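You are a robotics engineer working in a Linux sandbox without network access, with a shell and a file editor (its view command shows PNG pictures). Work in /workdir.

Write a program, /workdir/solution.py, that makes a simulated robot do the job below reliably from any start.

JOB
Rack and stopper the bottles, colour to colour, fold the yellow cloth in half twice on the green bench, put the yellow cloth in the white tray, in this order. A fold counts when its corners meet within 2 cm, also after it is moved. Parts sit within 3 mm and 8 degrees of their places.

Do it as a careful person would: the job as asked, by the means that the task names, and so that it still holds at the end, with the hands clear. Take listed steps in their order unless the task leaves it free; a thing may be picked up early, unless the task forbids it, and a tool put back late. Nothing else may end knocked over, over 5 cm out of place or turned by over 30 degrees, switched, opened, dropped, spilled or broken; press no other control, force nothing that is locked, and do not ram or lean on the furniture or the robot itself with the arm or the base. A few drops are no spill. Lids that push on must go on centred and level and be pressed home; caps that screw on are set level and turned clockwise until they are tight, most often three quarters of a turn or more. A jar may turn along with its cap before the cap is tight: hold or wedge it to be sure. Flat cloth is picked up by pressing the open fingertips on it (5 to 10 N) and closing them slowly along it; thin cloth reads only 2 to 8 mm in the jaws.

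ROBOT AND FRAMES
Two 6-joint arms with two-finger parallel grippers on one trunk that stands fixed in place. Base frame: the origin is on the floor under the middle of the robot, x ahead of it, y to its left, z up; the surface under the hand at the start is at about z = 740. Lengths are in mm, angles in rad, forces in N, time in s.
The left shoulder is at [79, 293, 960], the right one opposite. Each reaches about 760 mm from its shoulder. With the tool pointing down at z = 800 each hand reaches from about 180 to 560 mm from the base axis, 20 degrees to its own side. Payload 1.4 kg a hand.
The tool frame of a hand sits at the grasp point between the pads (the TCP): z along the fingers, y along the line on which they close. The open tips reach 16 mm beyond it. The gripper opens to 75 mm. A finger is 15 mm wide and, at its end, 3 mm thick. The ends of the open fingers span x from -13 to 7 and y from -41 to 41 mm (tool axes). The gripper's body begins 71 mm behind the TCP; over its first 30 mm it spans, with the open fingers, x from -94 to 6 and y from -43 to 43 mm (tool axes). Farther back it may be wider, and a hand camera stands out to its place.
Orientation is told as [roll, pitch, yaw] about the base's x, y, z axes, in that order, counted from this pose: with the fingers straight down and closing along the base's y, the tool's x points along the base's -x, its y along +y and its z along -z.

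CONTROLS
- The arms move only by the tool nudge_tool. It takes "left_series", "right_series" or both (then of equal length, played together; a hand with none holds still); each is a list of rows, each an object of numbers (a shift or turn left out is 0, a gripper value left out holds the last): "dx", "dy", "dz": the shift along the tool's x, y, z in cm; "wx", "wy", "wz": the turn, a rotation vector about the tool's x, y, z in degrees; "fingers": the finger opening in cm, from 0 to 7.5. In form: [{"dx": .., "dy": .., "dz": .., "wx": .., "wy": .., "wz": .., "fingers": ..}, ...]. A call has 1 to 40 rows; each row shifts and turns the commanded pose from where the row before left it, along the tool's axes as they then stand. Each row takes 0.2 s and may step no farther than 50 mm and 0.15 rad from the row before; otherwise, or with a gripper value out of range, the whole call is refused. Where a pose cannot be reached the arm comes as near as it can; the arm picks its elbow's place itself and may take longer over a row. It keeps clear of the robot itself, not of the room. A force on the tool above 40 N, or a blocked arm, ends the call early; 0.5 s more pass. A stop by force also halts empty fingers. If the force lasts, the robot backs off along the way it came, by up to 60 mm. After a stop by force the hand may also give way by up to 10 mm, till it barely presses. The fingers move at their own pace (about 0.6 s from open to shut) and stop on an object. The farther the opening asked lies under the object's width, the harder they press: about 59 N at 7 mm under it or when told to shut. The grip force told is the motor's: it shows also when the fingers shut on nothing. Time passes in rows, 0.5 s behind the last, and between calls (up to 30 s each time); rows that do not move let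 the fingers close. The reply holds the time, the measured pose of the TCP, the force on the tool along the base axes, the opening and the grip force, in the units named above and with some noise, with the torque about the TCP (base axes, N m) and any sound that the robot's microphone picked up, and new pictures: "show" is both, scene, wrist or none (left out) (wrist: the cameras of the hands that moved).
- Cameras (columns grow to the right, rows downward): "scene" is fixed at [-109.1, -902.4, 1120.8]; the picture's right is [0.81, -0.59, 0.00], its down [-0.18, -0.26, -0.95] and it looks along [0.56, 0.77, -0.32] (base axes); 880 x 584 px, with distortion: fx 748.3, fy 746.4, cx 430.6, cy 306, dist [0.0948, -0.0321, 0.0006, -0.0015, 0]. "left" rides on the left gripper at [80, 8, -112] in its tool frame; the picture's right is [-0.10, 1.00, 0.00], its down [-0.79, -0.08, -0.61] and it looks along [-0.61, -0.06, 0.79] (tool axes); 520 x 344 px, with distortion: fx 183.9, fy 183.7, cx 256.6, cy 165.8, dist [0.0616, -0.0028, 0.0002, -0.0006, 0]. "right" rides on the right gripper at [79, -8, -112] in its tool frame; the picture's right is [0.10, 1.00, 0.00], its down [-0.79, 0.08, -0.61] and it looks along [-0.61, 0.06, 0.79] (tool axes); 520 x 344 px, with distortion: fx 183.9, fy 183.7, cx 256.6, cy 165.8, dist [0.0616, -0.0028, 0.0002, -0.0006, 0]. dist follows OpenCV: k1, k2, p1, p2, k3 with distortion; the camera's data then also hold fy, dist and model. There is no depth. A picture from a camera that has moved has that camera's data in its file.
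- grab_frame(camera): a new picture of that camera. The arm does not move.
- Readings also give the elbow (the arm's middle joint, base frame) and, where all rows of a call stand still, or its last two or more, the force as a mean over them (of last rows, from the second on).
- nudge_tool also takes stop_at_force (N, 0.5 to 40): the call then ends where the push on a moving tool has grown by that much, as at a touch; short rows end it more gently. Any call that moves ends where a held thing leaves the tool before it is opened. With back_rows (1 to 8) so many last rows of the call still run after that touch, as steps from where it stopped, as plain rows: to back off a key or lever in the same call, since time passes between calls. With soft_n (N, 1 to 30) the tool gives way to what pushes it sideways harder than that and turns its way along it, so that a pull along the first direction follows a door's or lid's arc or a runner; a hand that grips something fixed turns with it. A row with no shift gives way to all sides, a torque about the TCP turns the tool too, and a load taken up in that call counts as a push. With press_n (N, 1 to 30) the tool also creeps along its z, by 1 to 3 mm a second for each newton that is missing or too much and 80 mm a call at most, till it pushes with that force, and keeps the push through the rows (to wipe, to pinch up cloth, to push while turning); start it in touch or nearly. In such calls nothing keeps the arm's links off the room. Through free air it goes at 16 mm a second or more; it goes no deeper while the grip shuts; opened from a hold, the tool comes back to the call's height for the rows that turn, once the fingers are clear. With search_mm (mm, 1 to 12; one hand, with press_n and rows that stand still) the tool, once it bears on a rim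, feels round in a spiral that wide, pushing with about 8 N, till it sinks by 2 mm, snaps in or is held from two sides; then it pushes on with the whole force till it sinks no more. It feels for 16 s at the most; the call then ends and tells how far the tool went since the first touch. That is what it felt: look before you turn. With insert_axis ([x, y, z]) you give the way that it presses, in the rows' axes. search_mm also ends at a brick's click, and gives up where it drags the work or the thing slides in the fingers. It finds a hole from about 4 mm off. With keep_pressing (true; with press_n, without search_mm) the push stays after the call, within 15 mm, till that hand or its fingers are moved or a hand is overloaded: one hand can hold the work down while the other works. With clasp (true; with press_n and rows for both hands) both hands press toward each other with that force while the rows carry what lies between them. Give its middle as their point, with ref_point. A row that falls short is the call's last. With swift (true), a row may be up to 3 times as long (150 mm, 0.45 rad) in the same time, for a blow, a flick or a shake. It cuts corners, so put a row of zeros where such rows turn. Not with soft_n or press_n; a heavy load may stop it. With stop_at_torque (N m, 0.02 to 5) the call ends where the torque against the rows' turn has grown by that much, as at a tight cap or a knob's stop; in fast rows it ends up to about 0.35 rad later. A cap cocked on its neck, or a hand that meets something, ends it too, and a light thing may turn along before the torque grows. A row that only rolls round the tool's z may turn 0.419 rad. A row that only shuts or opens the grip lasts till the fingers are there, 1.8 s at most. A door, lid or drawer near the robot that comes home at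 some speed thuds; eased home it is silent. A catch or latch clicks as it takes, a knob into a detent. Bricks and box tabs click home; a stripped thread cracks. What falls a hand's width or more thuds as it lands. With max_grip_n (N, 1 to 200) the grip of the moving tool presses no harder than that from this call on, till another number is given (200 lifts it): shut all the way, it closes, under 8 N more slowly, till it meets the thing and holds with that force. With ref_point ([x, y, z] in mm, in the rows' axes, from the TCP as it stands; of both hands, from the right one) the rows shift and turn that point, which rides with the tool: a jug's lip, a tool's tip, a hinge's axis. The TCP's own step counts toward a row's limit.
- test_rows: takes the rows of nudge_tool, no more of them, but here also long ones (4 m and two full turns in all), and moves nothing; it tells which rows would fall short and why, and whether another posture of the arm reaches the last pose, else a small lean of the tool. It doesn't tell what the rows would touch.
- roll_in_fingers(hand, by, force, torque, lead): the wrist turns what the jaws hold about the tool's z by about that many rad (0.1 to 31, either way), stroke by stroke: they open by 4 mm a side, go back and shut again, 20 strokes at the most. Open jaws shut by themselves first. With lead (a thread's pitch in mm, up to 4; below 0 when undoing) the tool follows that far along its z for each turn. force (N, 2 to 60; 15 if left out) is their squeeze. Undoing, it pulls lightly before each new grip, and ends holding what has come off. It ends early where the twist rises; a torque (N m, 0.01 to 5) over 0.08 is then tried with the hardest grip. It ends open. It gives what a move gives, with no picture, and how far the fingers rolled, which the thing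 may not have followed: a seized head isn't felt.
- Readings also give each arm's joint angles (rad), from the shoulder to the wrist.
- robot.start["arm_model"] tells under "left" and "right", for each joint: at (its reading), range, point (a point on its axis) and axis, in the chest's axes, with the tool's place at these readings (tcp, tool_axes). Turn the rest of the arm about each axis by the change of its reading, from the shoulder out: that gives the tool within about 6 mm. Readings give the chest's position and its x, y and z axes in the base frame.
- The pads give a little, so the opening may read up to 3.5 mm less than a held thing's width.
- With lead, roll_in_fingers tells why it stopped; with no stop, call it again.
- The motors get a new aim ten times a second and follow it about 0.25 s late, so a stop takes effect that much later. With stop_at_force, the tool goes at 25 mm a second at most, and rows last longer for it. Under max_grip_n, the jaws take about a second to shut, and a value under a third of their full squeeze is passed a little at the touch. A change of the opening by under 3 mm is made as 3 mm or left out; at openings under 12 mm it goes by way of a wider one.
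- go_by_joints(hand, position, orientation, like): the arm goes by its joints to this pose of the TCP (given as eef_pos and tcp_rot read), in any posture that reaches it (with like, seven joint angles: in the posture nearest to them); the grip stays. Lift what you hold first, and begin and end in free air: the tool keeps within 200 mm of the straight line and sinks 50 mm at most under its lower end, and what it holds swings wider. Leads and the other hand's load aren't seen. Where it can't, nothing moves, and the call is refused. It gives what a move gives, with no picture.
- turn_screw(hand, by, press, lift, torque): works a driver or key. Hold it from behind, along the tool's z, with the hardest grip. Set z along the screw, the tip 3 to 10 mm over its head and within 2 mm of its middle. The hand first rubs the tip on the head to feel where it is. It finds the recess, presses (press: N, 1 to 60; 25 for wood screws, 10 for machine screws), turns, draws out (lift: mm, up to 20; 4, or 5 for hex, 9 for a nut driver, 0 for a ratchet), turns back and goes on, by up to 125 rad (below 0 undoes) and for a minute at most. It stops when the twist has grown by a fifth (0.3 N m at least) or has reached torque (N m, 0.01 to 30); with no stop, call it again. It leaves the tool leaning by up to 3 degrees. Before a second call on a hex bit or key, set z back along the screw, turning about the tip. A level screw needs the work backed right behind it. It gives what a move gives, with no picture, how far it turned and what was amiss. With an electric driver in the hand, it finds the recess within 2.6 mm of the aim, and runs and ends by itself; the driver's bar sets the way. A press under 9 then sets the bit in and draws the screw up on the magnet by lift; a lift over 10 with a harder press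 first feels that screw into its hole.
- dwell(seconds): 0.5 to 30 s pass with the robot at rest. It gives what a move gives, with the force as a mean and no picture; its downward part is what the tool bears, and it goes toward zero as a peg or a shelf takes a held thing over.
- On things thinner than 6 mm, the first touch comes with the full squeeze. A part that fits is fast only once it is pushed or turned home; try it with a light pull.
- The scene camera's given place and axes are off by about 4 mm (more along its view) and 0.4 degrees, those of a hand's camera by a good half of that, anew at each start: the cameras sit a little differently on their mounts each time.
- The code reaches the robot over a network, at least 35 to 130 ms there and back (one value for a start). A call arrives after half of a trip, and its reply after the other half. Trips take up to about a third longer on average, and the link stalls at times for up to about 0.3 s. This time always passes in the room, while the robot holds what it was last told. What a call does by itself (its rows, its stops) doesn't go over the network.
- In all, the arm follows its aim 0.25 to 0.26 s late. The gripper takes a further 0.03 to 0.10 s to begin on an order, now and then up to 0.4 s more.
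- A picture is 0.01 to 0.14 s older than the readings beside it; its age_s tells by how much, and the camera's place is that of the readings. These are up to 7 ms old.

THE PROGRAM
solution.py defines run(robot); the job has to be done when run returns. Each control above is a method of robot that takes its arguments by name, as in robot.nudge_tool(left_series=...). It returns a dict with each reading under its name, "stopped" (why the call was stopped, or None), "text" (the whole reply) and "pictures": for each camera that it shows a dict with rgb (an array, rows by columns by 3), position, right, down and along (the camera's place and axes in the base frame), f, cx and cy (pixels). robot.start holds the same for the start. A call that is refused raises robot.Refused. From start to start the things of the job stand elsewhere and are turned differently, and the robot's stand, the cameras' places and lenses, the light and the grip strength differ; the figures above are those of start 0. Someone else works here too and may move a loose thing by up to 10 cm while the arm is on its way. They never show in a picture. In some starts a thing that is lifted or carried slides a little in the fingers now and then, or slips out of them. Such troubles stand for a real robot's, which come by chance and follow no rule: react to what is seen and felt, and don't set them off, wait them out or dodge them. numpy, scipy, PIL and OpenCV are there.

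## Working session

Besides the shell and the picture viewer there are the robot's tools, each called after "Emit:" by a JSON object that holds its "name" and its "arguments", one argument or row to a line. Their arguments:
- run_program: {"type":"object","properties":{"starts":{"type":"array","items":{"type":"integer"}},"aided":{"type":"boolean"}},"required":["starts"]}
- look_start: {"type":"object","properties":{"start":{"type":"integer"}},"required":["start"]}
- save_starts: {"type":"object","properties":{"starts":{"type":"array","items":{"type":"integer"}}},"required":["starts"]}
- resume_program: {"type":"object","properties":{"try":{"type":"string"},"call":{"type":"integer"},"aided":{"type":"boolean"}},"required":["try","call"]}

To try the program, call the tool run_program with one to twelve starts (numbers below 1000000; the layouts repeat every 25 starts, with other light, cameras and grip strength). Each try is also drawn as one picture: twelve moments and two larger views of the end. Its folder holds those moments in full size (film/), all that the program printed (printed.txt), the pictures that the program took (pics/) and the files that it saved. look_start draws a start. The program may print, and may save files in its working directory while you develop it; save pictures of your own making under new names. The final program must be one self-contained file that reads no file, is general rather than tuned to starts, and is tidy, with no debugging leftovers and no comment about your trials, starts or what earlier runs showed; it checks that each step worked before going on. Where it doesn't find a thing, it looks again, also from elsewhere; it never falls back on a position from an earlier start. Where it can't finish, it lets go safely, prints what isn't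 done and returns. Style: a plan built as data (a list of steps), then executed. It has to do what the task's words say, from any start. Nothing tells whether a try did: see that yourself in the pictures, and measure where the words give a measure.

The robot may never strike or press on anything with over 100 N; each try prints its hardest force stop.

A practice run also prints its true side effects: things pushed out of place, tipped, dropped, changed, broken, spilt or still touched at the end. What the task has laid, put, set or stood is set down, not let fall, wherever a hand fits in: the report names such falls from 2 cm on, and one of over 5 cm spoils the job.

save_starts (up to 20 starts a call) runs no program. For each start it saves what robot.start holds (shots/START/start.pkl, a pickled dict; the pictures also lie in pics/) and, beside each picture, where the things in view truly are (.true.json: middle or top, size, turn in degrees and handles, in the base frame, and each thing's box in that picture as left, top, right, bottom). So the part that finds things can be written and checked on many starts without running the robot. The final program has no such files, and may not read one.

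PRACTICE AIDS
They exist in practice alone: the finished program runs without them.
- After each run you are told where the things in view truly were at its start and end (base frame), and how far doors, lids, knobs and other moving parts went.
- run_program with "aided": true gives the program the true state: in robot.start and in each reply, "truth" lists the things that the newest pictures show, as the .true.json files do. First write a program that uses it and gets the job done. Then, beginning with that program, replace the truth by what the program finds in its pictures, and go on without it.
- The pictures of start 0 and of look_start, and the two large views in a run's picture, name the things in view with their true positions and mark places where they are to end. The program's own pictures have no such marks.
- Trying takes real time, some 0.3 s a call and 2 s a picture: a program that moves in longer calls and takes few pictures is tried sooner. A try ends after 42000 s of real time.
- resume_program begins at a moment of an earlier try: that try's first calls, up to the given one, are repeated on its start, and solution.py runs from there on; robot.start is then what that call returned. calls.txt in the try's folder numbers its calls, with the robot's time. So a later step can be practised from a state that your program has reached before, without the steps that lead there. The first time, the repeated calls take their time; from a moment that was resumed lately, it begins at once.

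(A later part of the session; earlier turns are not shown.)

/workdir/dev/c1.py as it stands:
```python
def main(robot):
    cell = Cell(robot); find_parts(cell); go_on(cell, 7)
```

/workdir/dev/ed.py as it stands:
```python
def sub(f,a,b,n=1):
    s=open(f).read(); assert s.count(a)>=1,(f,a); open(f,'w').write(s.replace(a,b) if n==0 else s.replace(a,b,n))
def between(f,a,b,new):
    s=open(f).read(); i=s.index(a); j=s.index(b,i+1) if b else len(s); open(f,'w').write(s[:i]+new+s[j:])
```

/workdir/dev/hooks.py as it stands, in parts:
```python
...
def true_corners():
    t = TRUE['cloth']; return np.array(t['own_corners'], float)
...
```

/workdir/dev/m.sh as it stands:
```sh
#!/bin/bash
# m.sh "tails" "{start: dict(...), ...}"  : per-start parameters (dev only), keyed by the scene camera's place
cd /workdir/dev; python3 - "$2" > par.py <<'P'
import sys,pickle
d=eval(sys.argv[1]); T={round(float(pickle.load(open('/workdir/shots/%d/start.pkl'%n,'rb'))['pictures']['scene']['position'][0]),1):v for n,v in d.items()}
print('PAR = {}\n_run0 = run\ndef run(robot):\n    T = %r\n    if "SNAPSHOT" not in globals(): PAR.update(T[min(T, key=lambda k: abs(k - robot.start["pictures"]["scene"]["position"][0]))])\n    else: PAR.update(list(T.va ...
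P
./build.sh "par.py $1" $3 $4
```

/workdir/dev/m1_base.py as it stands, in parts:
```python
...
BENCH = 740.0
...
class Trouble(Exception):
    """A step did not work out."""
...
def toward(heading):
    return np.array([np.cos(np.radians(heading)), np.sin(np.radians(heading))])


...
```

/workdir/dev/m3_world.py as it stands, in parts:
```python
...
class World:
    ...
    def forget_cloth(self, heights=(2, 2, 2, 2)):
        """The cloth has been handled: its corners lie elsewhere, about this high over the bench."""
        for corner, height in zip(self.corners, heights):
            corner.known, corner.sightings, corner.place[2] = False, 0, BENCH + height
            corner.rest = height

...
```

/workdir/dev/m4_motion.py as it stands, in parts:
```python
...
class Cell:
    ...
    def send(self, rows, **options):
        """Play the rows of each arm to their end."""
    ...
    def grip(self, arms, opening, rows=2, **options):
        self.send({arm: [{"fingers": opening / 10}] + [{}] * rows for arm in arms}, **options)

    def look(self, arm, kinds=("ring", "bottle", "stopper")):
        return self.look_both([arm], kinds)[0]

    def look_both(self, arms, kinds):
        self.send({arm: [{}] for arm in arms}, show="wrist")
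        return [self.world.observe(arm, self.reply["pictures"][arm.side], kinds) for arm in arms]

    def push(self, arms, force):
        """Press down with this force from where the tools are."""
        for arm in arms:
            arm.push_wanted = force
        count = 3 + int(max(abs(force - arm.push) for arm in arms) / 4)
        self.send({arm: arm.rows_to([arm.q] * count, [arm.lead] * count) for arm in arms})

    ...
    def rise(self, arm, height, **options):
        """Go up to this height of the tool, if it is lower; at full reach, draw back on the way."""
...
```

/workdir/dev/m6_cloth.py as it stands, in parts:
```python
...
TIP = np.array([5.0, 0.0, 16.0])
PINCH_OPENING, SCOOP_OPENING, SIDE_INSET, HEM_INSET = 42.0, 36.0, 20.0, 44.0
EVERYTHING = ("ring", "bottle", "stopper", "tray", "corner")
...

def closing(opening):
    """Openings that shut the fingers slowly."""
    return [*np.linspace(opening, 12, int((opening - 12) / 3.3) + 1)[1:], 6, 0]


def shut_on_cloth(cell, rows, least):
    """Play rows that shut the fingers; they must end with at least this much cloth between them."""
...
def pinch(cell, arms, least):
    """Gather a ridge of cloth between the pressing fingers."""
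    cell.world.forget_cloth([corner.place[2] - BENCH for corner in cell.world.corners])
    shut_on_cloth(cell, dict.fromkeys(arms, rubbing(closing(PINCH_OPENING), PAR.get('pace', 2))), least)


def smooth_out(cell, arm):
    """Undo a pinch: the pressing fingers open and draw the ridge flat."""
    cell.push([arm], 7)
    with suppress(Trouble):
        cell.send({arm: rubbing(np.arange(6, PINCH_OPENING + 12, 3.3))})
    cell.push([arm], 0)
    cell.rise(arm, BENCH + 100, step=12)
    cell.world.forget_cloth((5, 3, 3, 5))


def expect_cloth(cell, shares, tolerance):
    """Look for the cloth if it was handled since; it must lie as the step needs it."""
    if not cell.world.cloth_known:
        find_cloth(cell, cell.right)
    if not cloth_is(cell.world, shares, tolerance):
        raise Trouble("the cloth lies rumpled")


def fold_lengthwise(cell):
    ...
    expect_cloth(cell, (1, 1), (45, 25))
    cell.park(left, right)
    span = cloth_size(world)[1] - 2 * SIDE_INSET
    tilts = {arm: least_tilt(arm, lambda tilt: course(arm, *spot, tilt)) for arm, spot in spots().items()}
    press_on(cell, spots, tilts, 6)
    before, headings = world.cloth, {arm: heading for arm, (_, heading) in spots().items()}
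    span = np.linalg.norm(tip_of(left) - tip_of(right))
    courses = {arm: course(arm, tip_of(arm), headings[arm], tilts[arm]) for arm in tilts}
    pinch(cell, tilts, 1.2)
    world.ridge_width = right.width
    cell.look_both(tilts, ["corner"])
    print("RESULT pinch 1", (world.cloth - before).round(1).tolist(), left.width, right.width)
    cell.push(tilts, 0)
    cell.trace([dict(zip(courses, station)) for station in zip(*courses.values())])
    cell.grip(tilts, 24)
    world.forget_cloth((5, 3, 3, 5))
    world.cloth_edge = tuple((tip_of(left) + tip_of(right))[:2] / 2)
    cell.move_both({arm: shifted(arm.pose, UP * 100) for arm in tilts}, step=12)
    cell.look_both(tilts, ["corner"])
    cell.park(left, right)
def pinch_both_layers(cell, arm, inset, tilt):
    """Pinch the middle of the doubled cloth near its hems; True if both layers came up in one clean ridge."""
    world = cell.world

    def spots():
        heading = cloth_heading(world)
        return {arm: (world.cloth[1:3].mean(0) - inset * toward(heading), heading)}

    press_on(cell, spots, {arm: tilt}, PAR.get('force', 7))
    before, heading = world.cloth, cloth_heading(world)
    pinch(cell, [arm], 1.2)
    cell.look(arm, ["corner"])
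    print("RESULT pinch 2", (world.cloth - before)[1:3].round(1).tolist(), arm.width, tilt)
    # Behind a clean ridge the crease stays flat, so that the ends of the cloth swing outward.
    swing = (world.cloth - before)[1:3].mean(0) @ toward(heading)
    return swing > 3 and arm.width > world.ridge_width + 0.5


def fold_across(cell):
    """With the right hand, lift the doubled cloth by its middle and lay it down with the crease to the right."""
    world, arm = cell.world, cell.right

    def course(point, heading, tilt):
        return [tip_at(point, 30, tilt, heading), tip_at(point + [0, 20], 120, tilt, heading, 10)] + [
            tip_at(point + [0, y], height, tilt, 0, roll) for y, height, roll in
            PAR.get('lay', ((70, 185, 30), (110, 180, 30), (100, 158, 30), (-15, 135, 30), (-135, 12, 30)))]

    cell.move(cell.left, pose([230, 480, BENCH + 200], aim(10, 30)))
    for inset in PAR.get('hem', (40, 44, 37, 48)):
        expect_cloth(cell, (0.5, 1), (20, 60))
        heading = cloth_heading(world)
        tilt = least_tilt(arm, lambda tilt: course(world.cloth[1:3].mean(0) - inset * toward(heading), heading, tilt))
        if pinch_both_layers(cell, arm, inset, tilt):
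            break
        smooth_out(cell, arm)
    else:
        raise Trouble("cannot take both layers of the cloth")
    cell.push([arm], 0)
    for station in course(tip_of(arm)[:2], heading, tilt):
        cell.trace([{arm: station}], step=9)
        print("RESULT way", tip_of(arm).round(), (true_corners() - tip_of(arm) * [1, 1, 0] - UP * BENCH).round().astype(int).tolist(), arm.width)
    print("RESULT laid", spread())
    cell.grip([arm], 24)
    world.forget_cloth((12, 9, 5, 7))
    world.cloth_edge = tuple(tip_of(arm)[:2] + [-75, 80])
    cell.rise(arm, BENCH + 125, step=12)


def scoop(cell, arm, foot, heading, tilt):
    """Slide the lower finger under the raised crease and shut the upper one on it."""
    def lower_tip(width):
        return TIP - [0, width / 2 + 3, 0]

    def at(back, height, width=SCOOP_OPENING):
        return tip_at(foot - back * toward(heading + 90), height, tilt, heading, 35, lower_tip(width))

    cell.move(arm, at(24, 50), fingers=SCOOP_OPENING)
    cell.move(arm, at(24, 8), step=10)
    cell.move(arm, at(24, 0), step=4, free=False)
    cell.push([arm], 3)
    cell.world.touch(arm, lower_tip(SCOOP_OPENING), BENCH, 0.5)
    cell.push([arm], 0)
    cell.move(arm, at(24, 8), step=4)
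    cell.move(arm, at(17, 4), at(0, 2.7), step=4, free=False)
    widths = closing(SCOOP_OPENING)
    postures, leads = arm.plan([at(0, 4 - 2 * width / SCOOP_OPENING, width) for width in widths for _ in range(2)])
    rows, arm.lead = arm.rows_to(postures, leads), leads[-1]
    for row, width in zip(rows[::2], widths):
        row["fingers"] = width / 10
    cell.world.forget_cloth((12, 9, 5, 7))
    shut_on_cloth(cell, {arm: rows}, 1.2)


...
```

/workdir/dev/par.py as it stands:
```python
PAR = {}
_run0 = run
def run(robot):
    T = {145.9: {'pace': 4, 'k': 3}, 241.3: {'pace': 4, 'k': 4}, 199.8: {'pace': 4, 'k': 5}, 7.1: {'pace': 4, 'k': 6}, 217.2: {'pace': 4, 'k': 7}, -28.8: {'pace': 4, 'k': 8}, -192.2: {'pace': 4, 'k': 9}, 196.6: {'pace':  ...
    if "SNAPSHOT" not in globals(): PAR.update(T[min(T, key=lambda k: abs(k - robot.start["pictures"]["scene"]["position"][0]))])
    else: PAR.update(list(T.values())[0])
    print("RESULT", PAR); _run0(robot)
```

```bash
cd /workdir/dev && cp m6_cloth.py old/m6_041.py
python3 - <<'P'
from ed import *
f='m6_cloth.py'
between(f,'def closing(opening):','def expect_cloth(','''def shut_on_cloth(cell, arms):
    """Shut the fingers; they must end with cloth between them."""
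    cell.grip(arms, 0, rows=3, max_grip_n=200)
    if min(arm.width for arm in arms) < 1.2:
        raise Trouble("the fingers did not get hold of the cloth")


def rub(cell, arms, openings):
    """Take the pressing fingers through these openings while the hands stay in place."""
    rows = [row for width in openings for row in ({"fingers": width / 10, "dz": 0.001}, {"dz": -0.001})]
    cell.send(dict.fromkeys(arms, rows))


def gather(cell, arms, show="wrist"):
    """Draw a loose ridge of cloth up between the pressing fingers and look where the corners went."""
    cell.world.forget_cloth([corner.place[2] - BENCH for corner in cell.world.corners])
    rub(cell, arms, PAR.get('steps', (LOOSE_OPENING,)))
    cell.look_both(arms, ["corner"])


def smooth_out(cell, arm):
    """Undo a ridge: the pressing fingers open and draw it flat."""
    with suppress(Trouble):
        rub(cell, [arm], np.arange(arm.width + 4, PINCH_OPENING + PAR.get('wider', 8), 3.3))
    cell.push([arm], 0)
    cell.rise(arm, BENCH + 100, step=12)
    cell.world.forget_cloth((5, 3, 3, 5))


''')
sub(f,'PINCH_OPENING, SCOOP_OPENING, SIDE_INSET, HEM_INSET = 42.0, 36.0, 20.0, 44.0','PINCH_OPENING, LOOSE_OPENING, SCOOP_OPENING = 42.0, 14.0, 36.0\nSIDE_INSET, HEM_INSET = 20.0, 44.0')
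sub(f,'''    pinch(cell, tilts, 1.2)
    world.ridge_width = right.width
    cell.look_both(tilts, ["corner"])
''','''    gather(cell, tilts)
    shut_on_cloth(cell, tilts)
    world.ridge_width = right.width
''')
between(f,'    pinch(cell, [arm], 1.2)','def fold_across(','''    true0 = true_corners()
    gather(cell, [arm])
    # Behind a clean ridge the crease stays flat, so that the ends of the cloth swing outward.
    swing = (world.cloth - before)[1:3].mean(0) @ toward(heading)
    print("RESULT loose", inset, (world.cloth - before)[1:3].round(1).tolist(), arm.width, 'true', (true_corners() - true0)[:, :2].round().astype(int).tolist())
    if not 2.5 < swing < 13 or PAR.get('reject', []) and PAR['reject'].pop():
        return False
    shut_on_cloth(cell, [arm])
    cell.look(arm, ["corner"])
    print("RESULT pinch 2", (world.cloth - before)[1:3].round(1).tolist(), arm.width, tilt)
    return arm.width > world.ridge_width + 0.35


''')
sub(f,"((70, 185, 30), (110, 180, 30), (100, 158, 30), (-15, 135, 30), (-135, 12, 30))","((70, 185, 30), (135, 180, 40), (130, 160, 45), (-40, 126, 45), (-135, 12, 32))")
sub(f,"PAR.get('hem', (40, 44, 37, 48))","PAR.get('hem', (40, 37, 42, 35, 40))")
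sub(f,"    widths = closing(SCOOP_OPENING)\n","    widths = [*np.linspace(SCOOP_OPENING, 12, 8)[1:], 6, 0]\n")
sub(f,"    shut_on_cloth(cell, {arm: rows}, 1.2)\n","    with suppress(Trouble):\n        cell.send({arm: rows}, max_grip_n=200)\n    shut_on_cloth(cell, [arm])\n")
sub(f,'def gather(cell, arms, show="wrist"):','def gather(cell, arms):')
sub('c.sh',"""    for m in re.finditer(r'RESULT pinch 2 \\[\\[(\\S+), (\\S+)\\], \\[(\\S+), (\\S+)\\]\\] (\\S+)',t): o.append('p2 %.0f,%.0f w%s'%((float(m[1])+float(m[3]))/2,(float(m[2])-float(m[4]))/2,m[5]))""",
"""    for m in re.finditer(r'RESULT (pinch 2|loose \\d+) \\[\\[(\\S+), (\\S+)\\], \\[(\\S+), (\\S+)\\]\\] (\\S+)',t): o.append('%s %.0f,%.0f'%('p2' if m[1][0]=='p' else 'l'+m[1][6:],(float(m[2])+float(m[4]))/2,(float(m[3])-float(m[5]))/2)+(' w'+m[6] if m[1][0]=='p' else ''))""")
P
./m.sh c1.py "{s: (dict(reject=[1]) if s%3==1 else dict(reject=[1],hem=(56,40,37,42,35)) if s%6==5 else dict()) for s in range(3,15)}"
```

```text
1864 ../solution.py
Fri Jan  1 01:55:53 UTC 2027
```

Emit:
{"name": "run_program", "arguments": {
  "starts": [3,4,5,6,7,8,9,10,11,12,13,14],
  "aided": true
}}

```text
start 3: the program ran to its end; ended at 205 s after 105 calls; force stops 0; side effects: none; picture: runs/042_start3/film.png
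truly, at the start (base frame, mm): bottle rack middle [440.0, 210.0, 753.0], turned -90.0 degrees; red density bottle middle [641.0, 131.0, 783.0], turned -86.0 degrees; red stopper middle [566.0, 198.0, 765.0], turned -86.0 degrees; blue density bottle middle [631.0, 275.0, 783.0], turned -86.0 degrees; blue stopper middle [571.0, 126.0, 765.0], turned -86.0 degrees; black density bottle middle [636.0, 203.0, 783.0], turned -86.0 degrees; black stopper middle [561.0, 270.0, 765.0], turned -86.0 degrees; yellow cloth middle [514.0, -110.0, 741.0], its own corners [[367.0, -276.0, 741.0], [664.0, -279.0, 742.0], [662.0, 60.0, 741.0], [364.0, 56.0, 746.0]], 100% lying open; green bench top [520.0, -110.0, 740.0], turned -90.0 degrees; cloth tray top [510.0, -440.0, 744.0], turned -90.0 degrees
truly, at the end (base frame, mm): bottle rack middle [440.0, 210.0, 753.0], turned -90.0 degrees; red density bottle middle [641.0, 131.0, 783.0], turned -86.0 degrees; red stopper middle [566.0, 198.0, 765.0], turned -86.0 degrees; blue density bottle middle [631.0, 275.0, 783.0], turned -86.0 degrees; blue stopper middle [571.0, 126.0, 765.0], turned -86.0 degrees; black density bottle middle [636.0, 203.0, 783.0], turned -86.0 degrees; black stopper middle [561.0, 270.0, 765.0], turned -86.0 degrees; yellow cloth middle [505.0, -449.0, 748.0], its own corners [[584.0, -381.0, 746.0], [581.0, -380.0, 745.0], [592.0, -383.0, 749.0], [588.0, -382.0, 748.0]], 27% lying open; green bench top [520.0, -110.0, 740.0], turned -90.0 degrees; cloth tray top [510.0, -440.0, 744.0], turned -90.0 degrees; white tray middle [510.0, -440.0, 752.0], turned -90.0 degrees

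start 4: the program ran to its end; ended at 237 s after 124 calls; force stops 0; side effects: none; picture: runs/042_start4/film.png
truly, at the start (base frame, mm): bottle rack middle [440.0, 260.0, 753.0], turned -90.0 degrees; red density bottle middle [624.0, 176.0, 783.0], turned -89.0 degrees; red stopper middle [553.0, 247.0, 765.0], turned -89.0 degrees; blue density bottle middle [622.0, 320.0, 783.0], turned -89.0 degrees; blue stopper middle [554.0, 175.0, 765.0], turned -89.0 degrees; black density bottle middle [623.0, 248.0, 783.0], turned -89.0 degrees; black stopper middle [552.0, 319.0, 765.0], turned -89.0 degrees; yellow cloth middle [514.0, -60.0, 741.0], its own corners [[367.0, -226.0, 741.0], [664.0, -229.0, 742.0], [662.0, 110.0, 741.0], [364.0, 106.0, 746.0]], 100% lying open; green bench top [520.0, -60.0, 740.0], turned -90.0 degrees; cloth tray top [510.0, -390.0, 744.0], turned -90.0 degrees
truly, at the end (base frame, mm): bottle rack middle [440.0, 260.0, 753.0], turned -90.0 degrees; red density bottle middle [624.0, 176.0, 783.0], turned -89.0 degrees; red stopper middle [553.0, 247.0, 765.0], turned -89.0 degrees; blue density bottle middle [622.0, 320.0, 783.0], turned -89.0 degrees; blue stopper middle [554.0, 175.0, 765.0], turned -89.0 degrees; black density bottle middle [623.0, 248.0, 783.0], turned -89.0 degrees; black stopper middle [552.0, 319.0, 765.0], turned -89.0 degrees; yellow cloth middle [497.0, -403.0, 749.0], its own corners [[576.0, -334.0, 746.0], [579.0, -336.0, 745.0], [579.0, -333.0, 749.0], [576.0, -340.0, 748.0]], 26% lying open; green bench top [520.0, -60.0, 740.0], turned -90.0 degrees; cloth tray top [510.0, -390.0, 744.0], turned -90.0 degrees; white tray middle [510.0, -390.0, 752.0], turned -90.0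 degrees
truly, parts that move: chest of test sheets this monday drawer slides from 0 (shut) to 260 (open) mm: 0 at the start, 0 to 0 on the way, 0 at the end

start 5: the program ran to its end; ended at 611 s after 384 calls; force stops 0; side effects: none; picture: runs/042_start5/film.png
truly, at the start (base frame, mm): bottle rack middle [440.0, 360.0, 753.0], turned -90.0 degrees; red density bottle middle [620.0, 288.0, 783.0], turned -90.0 degrees; red stopper middle [550.0, 360.0, 765.0], turned -90.0 degrees; blue density bottle middle [620.0, 432.0, 783.0], turned -90.0 degrees; blue stopper middle [550.0, 288.0, 765.0], turned -90.0 degrees; black density bottle middle [620.0, 360.0, 783.0], turned -90.0 degrees; black stopper middle [550.0, 432.0, 765.0], turned -90.0 degrees; yellow cloth middle [514.0, 40.0, 741.0], its own corners [[367.0, -126.0, 741.0], [664.0, -129.0, 742.0], [662.0, 210.0, 741.0], [364.0, 206.0, 746.0]], 100% lying open; green bench top [520.0, 40.0, 740.0], turned -90.0 degrees; cloth tray top [510.0, -290.0, 744.0], turned -90.0 degrees; white tray middle [510.0, -290.0, 752.0], turned -90.0 degrees
truly, at the end (base frame, mm): bottle rack middle [440.0, 360.0, 753.0], turned -90.0 degrees; red density bottle middle [620.0, 288.0, 783.0], turned -90.0 degrees; red stopper middle [550.0, 360.0, 765.0], turned -90.0 degrees; blue density bottle middle [620.0, 432.0, 783.0], turned -90.0 degrees; blue stopper middle [550.0, 288.0, 765.0], turned -90.0 degrees; black density bottle middle [620.0, 360.0, 783.0], turned -90.0 degrees; black stopper middle [550.0, 432.0, 765.0], turned -90.0 degrees; yellow cloth middle [501.0, -268.0, 755.0], its own corners [[521.0, -150.0, 776.0], [574.0, -225.0, 745.0], [589.0, -229.0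, 745.0], [512.0, -150.0, 777.0]], 28% lying open; green bench top [520.0, 40.0, 740.0], turned -90.0 degrees; cloth tray top [510.0, -290.0, 744.0], turned -90.0 degrees; white tray middle [510.0, -290.0, 752.0], turned -90.0 degrees; bottle tray middle [590.0, 360.0, 748.0], turned -90.0 degrees; density bottle leaflet middle [784.0, -31.0, 873.0], turned -89.0 degrees
truly, parts that move: chest of test sheets this monday drawer slides from 0 (shut) to 260 (open) mm: 0 at the start, 0 to 0 on the way, 0 at the end; chest of test sheets this tuesday drawer slides from 0 (shut) to 260 (open) mm: 0 at the start, 0 to 0 on the way, 0 at the end

start 6: the program ran to its end; ended at 228 s after 125 calls; force stops 0; side effects: none; picture: runs/042_start6/film.png
truly, at the start (base frame, mm): bottle rack middle [440.0, 310.0, 753.0], turned -90.0 degrees; red density bottle middle [626.0, 231.0, 783.0], turned -89.0 degrees; red stopper middle [555.0, 303.0, 765.0], turned -89.0 degrees; blue density bottle middle [624.0, 375.0, 783.0], turned -89.0 degrees; blue stopper middle [556.0, 231.0, 765.0], turned -89.0 degrees; black density bottle middle [625.0, 303.0, 783.0], turned -89.0 degrees; black stopper middle [554.0, 375.0, 765.0], turned -89.0 degrees; yellow cloth middle [514.0, -10.0, 741.0], its own corners [[367.0, -176.0, 741.0], [664.0, -179.0, 742.0], [662.0, 160.0, 741.0], [364.0, 156.0, 746.0]], 100% lying open; green bench top [520.0, -10.0, 740.0], turned -90.0 degrees; cloth tray top [510.0, -340.0, 744.0], turned -90.0 degrees; white tray middle [510.0, -340.0, 752.0], turned -90.0 degrees
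truly, at the end (base frame, mm): bottle rack middle [440.0, 310.0, 753.0], turned -90.0 degrees; red density bottle middle [626.0, 231.0, 783.0], turned -89.0 degrees; red stopper middle [555.0, 303.0, 765.0], turned -89.0 degrees; blue density bottle middle [624.0, 375.0, 783.0], turned -89.0 degrees; blue stopper middle [556.0, 231.0, 765.0], turned -89.0 degrees; black density bottle middle [625.0, 303.0, 783.0], turned -89.0 degrees; yellow cloth middle [503.0, -345.0, 748.0], its own corners [[584.0, -277.0, 746.0], [585.0, -280.0, 745.0], [588.0, -274.0, 749.0], [585.0, -277.0, 747.0]], 26% lying open; green bench top [520.0, -10.0, 740.0], turned -90.0 degrees; cloth tray top [510.0, -340.0, 744.0], turned -90.0 degrees; white tray middle [510.0, -340.0, 752.0], turned -90.0 degrees; bottle tray middle [595.0, 303.0, 748.0], turned -89.0 degrees
truly, parts that move: chest of test sheets this monday drawer slides from 0 (shut) to 260 (open) mm: 0 at the start, 0 to 0 on the way, 0 at the end

start 7: the program ran to its end; ended at 241 s after 126 calls; force stops 0; side effects: none; picture: runs/042_start7/film.png
truly, at the start (base frame, mm): bottle rack middle [440.0, 360.0, 753.0], turned -90.0 degrees; red density bottle middle [622.0, 281.0, 783.0], turned -92.0 degrees; red stopper middle [554.0, 355.0, 765.0], turned -92.0 degrees; blue density bottle middle [626.0, 425.0, 783.0], turned -92.0 degrees; blue stopper middle [552.0, 284.0, 765.0], turned -92.0 degrees; black density bottle middle [624.0, 353.0, 783.0], turned -92.0 degrees; black stopper middle [556.0, 427.0, 765.0], turned -92.0 degrees; yellow cloth middle [514.0, 40.0, 741.0], its own corners [[367.0, -126.0, 741.0], [664.0, -129.0, 742.0], [662.0, 210.0, 741.0],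 [364.0, 206.0, 746.0]], 100% lying open; green bench top [520.0, 40.0, 740.0], turned -90.0 degrees; cloth tray top [510.0, -290.0, 744.0], turned -90.0 degrees; white tray middle [510.0, -290.0, 752.0], turned -90.0 degrees
truly, at the end (base frame, mm): bottle rack middle [440.0, 360.0, 753.0], turned -90.0 degrees; red density bottle middle [622.0, 281.0, 783.0], turned -92.0 degrees; blue density bottle middle [626.0, 425.0, 783.0], turned -92.0 degrees; blue stopper middle [552.0, 284.0, 765.0], turned -92.0 degrees; black density bottle middle [624.0, 353.0, 783.0], turned -92.0 degrees; black stopper middle [556.0, 427.0, 765.0], turned -92.0 degrees; yellow cloth middle [499.0, -301.0, 748.0], its own corners [[577.0, -231.0, 747.0], [578.0, -231.0, 745.0], [585.0, -234.0, 749.0], [582.0, -232.0, 748.0]], 26% lying open; green bench top [520.0, 40.0, 740.0], turned -90.0 degrees; cloth tray top [510.0, -290.0, 744.0], turned -90.0 degrees; white tray middle [510.0, -290.0, 752.0], turned -90.0 degrees; bottle tray middle [594.0, 354.0, 748.0], turned -92.0 degrees

start 8: the program ran to its end; ended at 247 s after 134 calls; force stops 0; side effects: none; picture: runs/042_start8/film.png
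truly, at the start (base frame, mm): bottle rack middle [440.0, 210.0, 753.0], turned -90.0 degrees; red density bottle middle [632.0, 119.0, 783.0], turned -90.0 degrees; red stopper middle [562.0, 191.0, 765.0], turned -90.0 degrees; blue density bottle middle [631.0, 263.0, 783.0], turned -90.0 degrees; blue stopper middle [562.0, 119.0, 765.0], turned -90.0 degrees; black density bottle middle [632.0, 191.0, 783.0], turned -90.0 degrees; black stopper middle [561.0, 263.0, 765.0], turned -90.0 degrees; yellow cloth middle [514.0, -110.0, 741.0], its own corners [[367.0, -276.0, 741.0], [664.0, -279.0, 742.0], [662.0, 60.0, 741.0], [364.0, 56.0, 746.0]], 100% lying open; green bench top [520.0, -110.0, 740.0], turned -90.0 degrees; cloth tray top [510.0, -440.0, 744.0], turned -90.0 degrees
truly, at the end (base frame, mm): bottle rack middle [440.0, 210.0, 753.0], turned -90.0 degrees; red density bottle middle [632.0, 119.0, 783.0], turned -90.0 degrees; red stopper middle [562.0, 191.0, 765.0], turned -90.0 degrees; blue density bottle middle [631.0, 263.0, 783.0], turned -90.0 degrees; blue stopper middle [562.0, 119.0, 765.0], turned -90.0 degrees; black density bottle middle [632.0, 191.0, 783.0], turned -90.0 degrees; black stopper middle [561.0, 263.0, 765.0], turned -90.0 degrees; yellow cloth middle [508.0, -442.0, 752.0], its own corners [[577.0, -370.0, 746.0], [573.0, -375.0, 745.0], [592.0, -374.0, 748.0], [585.0, -371.0, 747.0]], 25% lying open; green bench top [520.0, -110.0, 740.0], turned -90.0 degrees; cloth tray top [510.0, -440.0, 744.0], turned -90.0 degrees; white tray middle [510.0, -440.0, 752.0], turned -90.0 degrees

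start 9: the program ran to its end; ended at 213 s after 119 calls; force stops 0; side effects: none; picture: runs/042_start9/film.png
truly, at the start (base frame, mm): bottle rack middle [440.0, 310.0, 753.0], turned -90.0 degrees; red density bottle middle [639.0, 221.0, 783.0], turned -87.0 degrees; red stopper middle [565.0, 289.0, 765.0], turned -87.0 degrees; blue density bottle middle [631.0, 365.0, 783.0], turned -87.0 degrees; blue stopper middle [569.0, 217.0, 765.0], turned -87.0 degrees; black density bottle middle [635.0, 293.0, 783.0], turned -87.0 degrees; black stopper middle [561.0, 361.0, 765.0], turned -87.0 degrees; yellow cloth middle [514.0, -10.0, 741.0], its own corners [[367.0, -176.0, 741.0], [664.0, -179.0, 742.0], [662.0, 160.0, 741.0], [364.0, 156.0, 746.0]], 100% lying open; green bench top [520.0, -10.0, 740.0], turned -90.0 degrees; cloth tray top [510.0, -340.0, 744.0], turned -90.0 degrees
truly, at the end (base frame, mm): bottle rack middle [440.0, 310.0, 753.0], turned -90.0 degrees; red density bottle middle [639.0, 221.0, 783.0], turned -87.0 degrees; red stopper middle [565.0, 289.0, 765.0], turned -87.0 degrees; blue density bottle middle [631.0, 365.0, 783.0], turned -87.0 degrees; blue stopper middle [569.0, 217.0, 765.0], turned -87.0 degrees; black density bottle middle [635.0, 293.0, 783.0], turned -87.0 degrees; black stopper middle [561.0, 361.0, 765.0], turned -87.0 degrees; yellow cloth middle [501.0, -343.0, 748.0], its own corners [[579.0, -274.0, 746.0], [579.0, -275.0, 745.0], [587.0, -275.0, 750.0], [585.0, -275.0, 748.0]], 26% lying open; green bench top [520.0, -10.0, 740.0], turned -90.0 degrees; cloth tray top [510.0, -340.0, 744.0], turned -90.0 degrees; white tray middle [510.0, -340.0, 752.0], turned -90.0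 degrees
truly, parts that move: chest of test sheets this monday drawer slides from 0 (shut) to 260 (open) mm: 0 at the start, 0 to 0 on the way, 0 at the end

start 10: the program ran to its end; ended at 254 s after 138 calls; force stops 0; side effects: none; picture: runs/042_start10/film.png
truly, at the start (base frame, mm): bottle rack middle [440.0, 260.0, 753.0], turned -90.0 degrees; red density bottle middle [639.0, 187.0, 783.0], turned -89.0 degrees; red stopper middle [567.0, 257.0, 765.0], turned -89.0 degrees; blue density bottle middle [635.0, 331.0, 783.0], turned -89.0 degrees; blue stopper middle [569.0, 185.0, 765.0], turned -89.0 degrees; black density bottle middle [637.0, 259.0, 783.0], turned -89.0 degrees; black stopper middle [565.0, 329.0, 765.0], turned -89.0 degrees; yellow cloth middle [514.0, -60.0, 741.0], its own corners [[367.0, -226.0, 741.0], [664.0, -229.0, 742.0], [662.0, 110.0, 741.0], [364.0, 106.0, 746.0]], 100% lying open; green bench top [520.0, -60.0, 740.0], turned -90.0 degrees; cloth tray top [510.0, -390.0, 744.0], turned -90.0 degrees; white tray middle [510.0, -390.0, 752.0], turned -90.0 degrees
truly, at the end (base frame, mm): bottle rack middle [440.0, 260.0, 753.0], turned -90.0 degrees; red density bottle middle [639.0, 187.0, 783.0], turned -89.0 degrees; red stopper middle [567.0, 257.0, 765.0], turned -89.0 degrees; blue density bottle middle [635.0, 331.0, 783.0], turned -89.0 degrees; blue stopper middle [569.0, 185.0, 765.0], turned -89.0 degrees; black density bottle middle [637.0, 259.0, 783.0], turned -89.0 degrees; yellow cloth middle [507.0, -402.0, 749.0], its own corners [[572.0, -322.0, 746.0], [574.0, -324.0, 745.0], [596.0, -337.0, 745.0], [586.0, -328.0, 745.0]], 27% lying open; green bench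 top [520.0, -60.0, 740.0], turned -90.0 degrees; cloth tray top [510.0, -390.0, 744.0], turned -90.0 degrees; white tray middle [510.0, -390.0, 752.0], turned -90.0 degrees

start 11: the program ran to its end; ended at 293 s after 171 calls; force stops 0; side effects: none; picture: runs/042_start11/film.png
truly, at the start (base frame, mm): bottle rack middle [440.0, 260.0, 753.0], turned -90.0 degrees; red density bottle middle [630.0, 167.0, 783.0], turned -89.0 degrees; red stopper middle [559.0, 238.0, 765.0], turned -89.0 degrees; blue density bottle middle [627.0, 311.0, 783.0], turned -89.0 degrees; blue stopper middle [560.0, 166.0, 765.0], turned -89.0 degrees; black density bottle middle [629.0, 239.0, 783.0], turned -89.0 degrees; black stopper middle [557.0, 310.0, 765.0], turned -89.0 degrees; yellow cloth middle [514.0, -60.0, 741.0], its own corners [[367.0, -226.0, 741.0], [664.0, -229.0, 742.0], [662.0, 110.0, 741.0], [364.0, 106.0, 746.0]], 100% lying open; green bench top [520.0, -60.0, 740.0], turned -90.0 degrees; cloth tray top [510.0, -390.0, 744.0], turned -90.0 degrees
truly, at the end (base frame, mm): bottle rack middle [440.0, 260.0, 753.0], turned -90.0 degrees; red density bottle middle [630.0, 167.0, 783.0], turned -89.0 degrees; red stopper middle [559.0, 238.0, 765.0], turned -89.0 degrees; blue density bottle middle [627.0, 311.0, 783.0], turned -89.0 degrees; blue stopper middle [560.0, 166.0, 765.0], turned -89.0 degrees; black density bottle middle [629.0, 239.0, 783.0], turned -89.0 degrees; black stopper middle [557.0, 310.0, 765.0], turned -89.0 degrees; yellow cloth middle [497.0, -400.0, 757.0], its own corners [[569.0, -339.0, 746.0], [563.0, -343.0, 745.0], [589.0, -390.0, 745.0], [583.0, -340.0, 745.0]], 23% lying open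; green bench top [520.0, -60.0, 740.0], turned -90.0 degrees; cloth tray top [510.0, -390.0, 744.0], turned -90.0 degrees; white tray middle [510.0, -390.0, 752.0], turned -90.0 degrees

start 12: the program ran to its end; ended at 268 s after 148 calls; force stops 0; side effects: none; picture: runs/042_start12/film.png
truly, at the start (base frame, mm): bottle rack middle [440.0, 260.0, 753.0], turned -90.0 degrees; red density bottle middle [644.0, 195.0, 783.0], turned -89.0 degrees; red stopper middle [573.0, 266.0, 765.0], turned -89.0 degrees; blue density bottle middle [642.0, 339.0, 783.0], turned -89.0 degrees; blue stopper middle [574.0, 194.0, 765.0], turned -89.0 degrees; black density bottle middle [643.0, 267.0, 783.0], turned -89.0 degrees; black stopper middle [572.0, 338.0, 765.0], turned -89.0 degrees; yellow cloth middle [514.0, -60.0, 741.0], its own corners [[367.0, -226.0, 741.0], [664.0, -229.0, 742.0], [662.0, 110.0, 741.0], [364.0, 106.0, 746.0]], 100% lying open; green bench top [520.0, -60.0, 740.0], turned -90.0 degrees; cloth tray top [510.0, -390.0, 744.0], turned -90.0 degrees
truly, at the end (base frame, mm): bottle rack middle [440.0, 260.0, 753.0], turned -90.0 degrees; red density bottle middle [644.0, 195.0, 783.0], turned -89.0 degrees; red stopper middle [573.0, 266.0, 765.0], turned -89.0 degrees; blue density bottle middle [642.0, 339.0, 783.0], turned -89.0 degrees; blue stopper middle [574.0, 194.0, 765.0], turned -89.0 degrees; black density bottle middle [643.0, 267.0, 783.0], turned -89.0 degrees; black stopper middle [572.0, 338.0, 765.0], turned -89.0 degrees; yellow cloth middle [507.0, -403.0, 753.0], its own corners [[582.0, -330.0, 745.0], [599.0, -360.0, 745.0], [593.0, -343.0, 748.0], [582.0, -331.0, 747.0]],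 27% lying open; green bench top [520.0, -60.0, 740.0], turned -90.0 degrees; cloth tray top [510.0, -390.0, 744.0], turned -90.0 degrees; white tray middle [510.0, -390.0, 752.0], turned -90.0 degrees

start 13: the program ran to its end; ended at 249 s after 132 calls; force stops 0; side effects: none; picture: runs/042_start13/film.png
truly, at the start (base frame, mm): bottle rack middle [440.0, 260.0, 753.0], turned -90.0 degrees; red density bottle middle [637.0, 188.0, 783.0], turned -92.0 degrees; red stopper middle [570.0, 263.0, 765.0], turned -92.0 degrees; blue density bottle middle [643.0, 332.0, 783.0], turned -92.0 degrees; blue stopper middle [567.0, 191.0, 765.0], turned -92.0 degrees; black density bottle middle [640.0, 260.0, 783.0], turned -92.0 degrees; black stopper middle [573.0, 335.0, 765.0], turned -92.0 degrees; yellow cloth middle [514.0, -60.0, 741.0], its own corners [[367.0, -226.0, 741.0], [664.0, -229.0, 742.0], [662.0, 110.0, 741.0], [364.0, 106.0, 746.0]], 100% lying open; green bench top [520.0, -60.0, 740.0], turned -90.0 degrees; cloth tray top [510.0, -390.0, 744.0], turned -90.0 degrees
truly, at the end (base frame, mm): bottle rack middle [440.0, 260.0, 753.0], turned -90.0 degrees; red density bottle middle [637.0, 188.0, 783.0], turned -92.0 degrees; red stopper middle [570.0, 263.0, 765.0], turned -92.0 degrees; blue density bottle middle [643.0, 332.0, 783.0], turned -92.0 degrees; blue stopper middle [567.0, 191.0, 765.0], turned -92.0 degrees; black density bottle middle [640.0, 260.0, 783.0], turned -92.0 degrees; black stopper middle [573.0, 335.0, 765.0], turned -92.0 degrees; yellow cloth middle [515.0, -392.0, 752.0], its own corners [[576.0, -315.0, 747.0], [576.0, -318.0, 745.0], [597.0, -335.0, 745.0], [588.0,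 -317.0, 745.0]], 24% lying open; green bench top [520.0, -60.0, 740.0], turned -90.0 degrees; cloth tray top [510.0, -390.0, 744.0], turned -90.0 degrees; white tray middle [510.0, -390.0, 752.0], turned -90.0 degrees

start 14: the program ran to its end; ended at 219 s after 113 calls; force stops 0; side effects: none; picture: runs/042_start14/film.png
truly, at the start (base frame, mm): bottle rack middle [440.0, 160.0, 753.0], turned -90.0 degrees; red density bottle middle [626.0, 81.0, 783.0], turned -91.0 degrees; red stopper middle [557.0, 154.0, 765.0], turned -91.0 degrees; blue density bottle middle [627.0, 225.0, 783.0], turned -91.0 degrees; blue stopper middle [556.0, 82.0, 765.0], turned -91.0 degrees; black density bottle middle [627.0, 153.0, 783.0], turned -91.0 degrees; black stopper middle [557.0, 226.0, 765.0], turned -91.0 degrees; yellow cloth middle [514.0, -160.0, 741.0], its own corners [[367.0, -326.0, 741.0], [664.0, -329.0, 742.0], [662.0, 10.0, 741.0], [364.0, 6.0, 746.0]], 100% lying open; green bench top [520.0, -160.0, 740.0], turned -90.0 degrees; cloth tray top [510.0, -490.0, 744.0], turned -90.0 degrees
truly, at the end (base frame, mm): bottle rack middle [440.0, 160.0, 753.0], turned -90.0 degrees; red density bottle middle [626.0, 81.0, 783.0], turned -91.0 degrees; red stopper middle [557.0, 154.0, 765.0], turned -91.0 degrees; blue density bottle middle [627.0, 225.0, 783.0], turned -91.0 degrees; blue stopper middle [556.0, 82.0, 765.0], turned -91.0 degrees; black density bottle middle [627.0, 153.0, 783.0], turned -91.0 degrees; black stopper middle [557.0, 226.0, 765.0], turned -91.0 degrees; yellow cloth middle [503.0, -496.0, 748.0], its own corners [[582.0, -429.0, 747.0], [583.0, -429.0, 745.0], [589.0, -426.0, 750.0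], [586.0, -428.0, 748.0]], 26% lying open; green bench top [520.0, -160.0, 740.0], turned -90.0 degrees; cloth tray top [510.0, -490.0, 744.0], turned -90.0 degrees; white tray middle [510.0, -490.0, 752.0], turned -90.0 degrees
```

```bash
cd /workdir && dev/c.sh 042
```

```text
042/3 | {} | f1 R4,-2 L2,-1 | l40 5,18 | p2 7,23 w4.1 | Q 10 [-6,-1],[-4,-4],[4,-1] h-16 | S 14 | E 12 [-4,1],[-7,2],[4,-1]
042/4 | {reject:[1]} | f1 R4,-3 L3,0 | l40 4,19 | l37 3,15 | p2 3,17 w2.8 | Q 7 [-4,1],[-2,0],[2,0] h-18 | S 19 | E 8 [0,6],[3,4],[3,7]
042/5 | {reject:[1],hem:(56,40,37,42,35)} | f1 R3,-3 L3,-1 | l56 -8,12 | l40 -2,14 | l37 -2,10 | l42 2,11 | l35 0,13 | l56 -1,9 | l40 5,12 | l37 -1,9 | l42 0,7 | l35 1,11 | l56 2,12 | l40 5,16 | p2 -1,18 w3.2 | Q 322 [-1,-322],[6,-316],[2,0] h1 | Q 334 [-2,-334],[10,-320],[4,-4] h2 | Q 60 [4,-3],[-29,-52],[15,-28] h-1 | S 59 | E 115 [9,0],[62,-75],[77,-79] | E 115 [9,0],[62,-75],[77,-79] | E 115 [9,0],[62,-75],[77,-79] | E 115 [9,0],[62,-75],[77,-79] | Trying to fold the cloth in half again: cannot take both layers of the cloth. | Trying to fold the cloth in half again: the cloth does not lie folded in four. | Trying to fold the cloth in half again: cannot take both layers of the cloth. | Trying to fold the cloth in half again: the cloth does not lie folded in four. | Trying to put the cloth in the white tray: the cloth does not lie within the tray.
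042/6 | {} | f1 R7,-3 L3,0 | l40 7,19 | p2 10,24 w4.3 | Q 12 [-9,1],[-6,-1],[3,-1] h-18 | S 17 | E 8 [-1,0],[0,-3],[3,3]
042/7 | {reject:[1]} | f1 R6,-3 L4,-1 | l40 5,18 | l37 6,15 | p2 6,17 w5.8 | Q 9 [-7,-3],[-2,-7],[1,1] h-16 | S 11 | E 9 [-5,1],[-4,1],[3,-2]
042/8 | {} | f1 R4,-2 L2,0 | l40 1,17 | l37 5,16 | p2 7,20 w5.0 | Q 13 [-5,2],[-1,-7],[7,-3] h-13 | S 14 | E 19 [-8,1],[-12,-4],[7,-3]
042/9 | {} | f1 R5,-3 L1,0 | l40 7,18 | p2 9,23 w3.2 | Q 13 [-12,1],[-6,-3],[1,2] h-14 | S 18 | E 9 [-6,1],[-6,0],[2,0]
042/10 | {reject:[1]} | f1 R7,-2 L3,-1 | l40 8,18 | l37 8,16 | p2 8,17 w3.2 | Q 19 [-15,9],[-10,6],[1,-1] h-13 | S 34 | E 28 [-14,6],[-12,4],[10,-9]
042/11 | {reject:[1],hem:(56,40,37,42,35)} | f1 R3,-2 L3,-2 | l56 -1,18 | l40 13,20 | l37 9,22 | l56 6,24 | p2 6,25 w4.4 | Q 229 [-11,-229],[-9,-228],[2,-33] h-4 | Q 57 [-16,5],[-42,-16],[1,-49] h-20 | S 60 | E 55 [-14,1],[-20,-3],[6,-50] | Trying to fold the cloth in half again: the cloth lies rumpled. | Trying to fold the cloth in half again: the cloth does not lie folded in four.
042/12 | {} | f1 R9,-4 L10,-1 | l40 14,20 | l37 13,18 | p2 13,19 w4.0 | Q 40 [-3,3],[-4,-37],[9,-10] h-25 | S 36 | E 34 [0,1],[17,-29],[11,-12]
042/13 | {reject:[1]} | f1 R8,-2 L3,-1 | l40 6,19 | l37 6,10 | p2 5,12 w4.1 | Q 16 [-13,6],[-5,-2],[1,-2] h-15 | S 31 | E 29 [-12,2],[-12,-1],[9,-18]
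042/14 | {} | f1 R8,-2 L4,0 | l40 7,20 | p2 7,22 w3.0 | Q 9 [-5,-1],[1,-4],[3,-1] h-14 | S 12 | E 8 [-4,-1],[-3,-1],[3,2]
```

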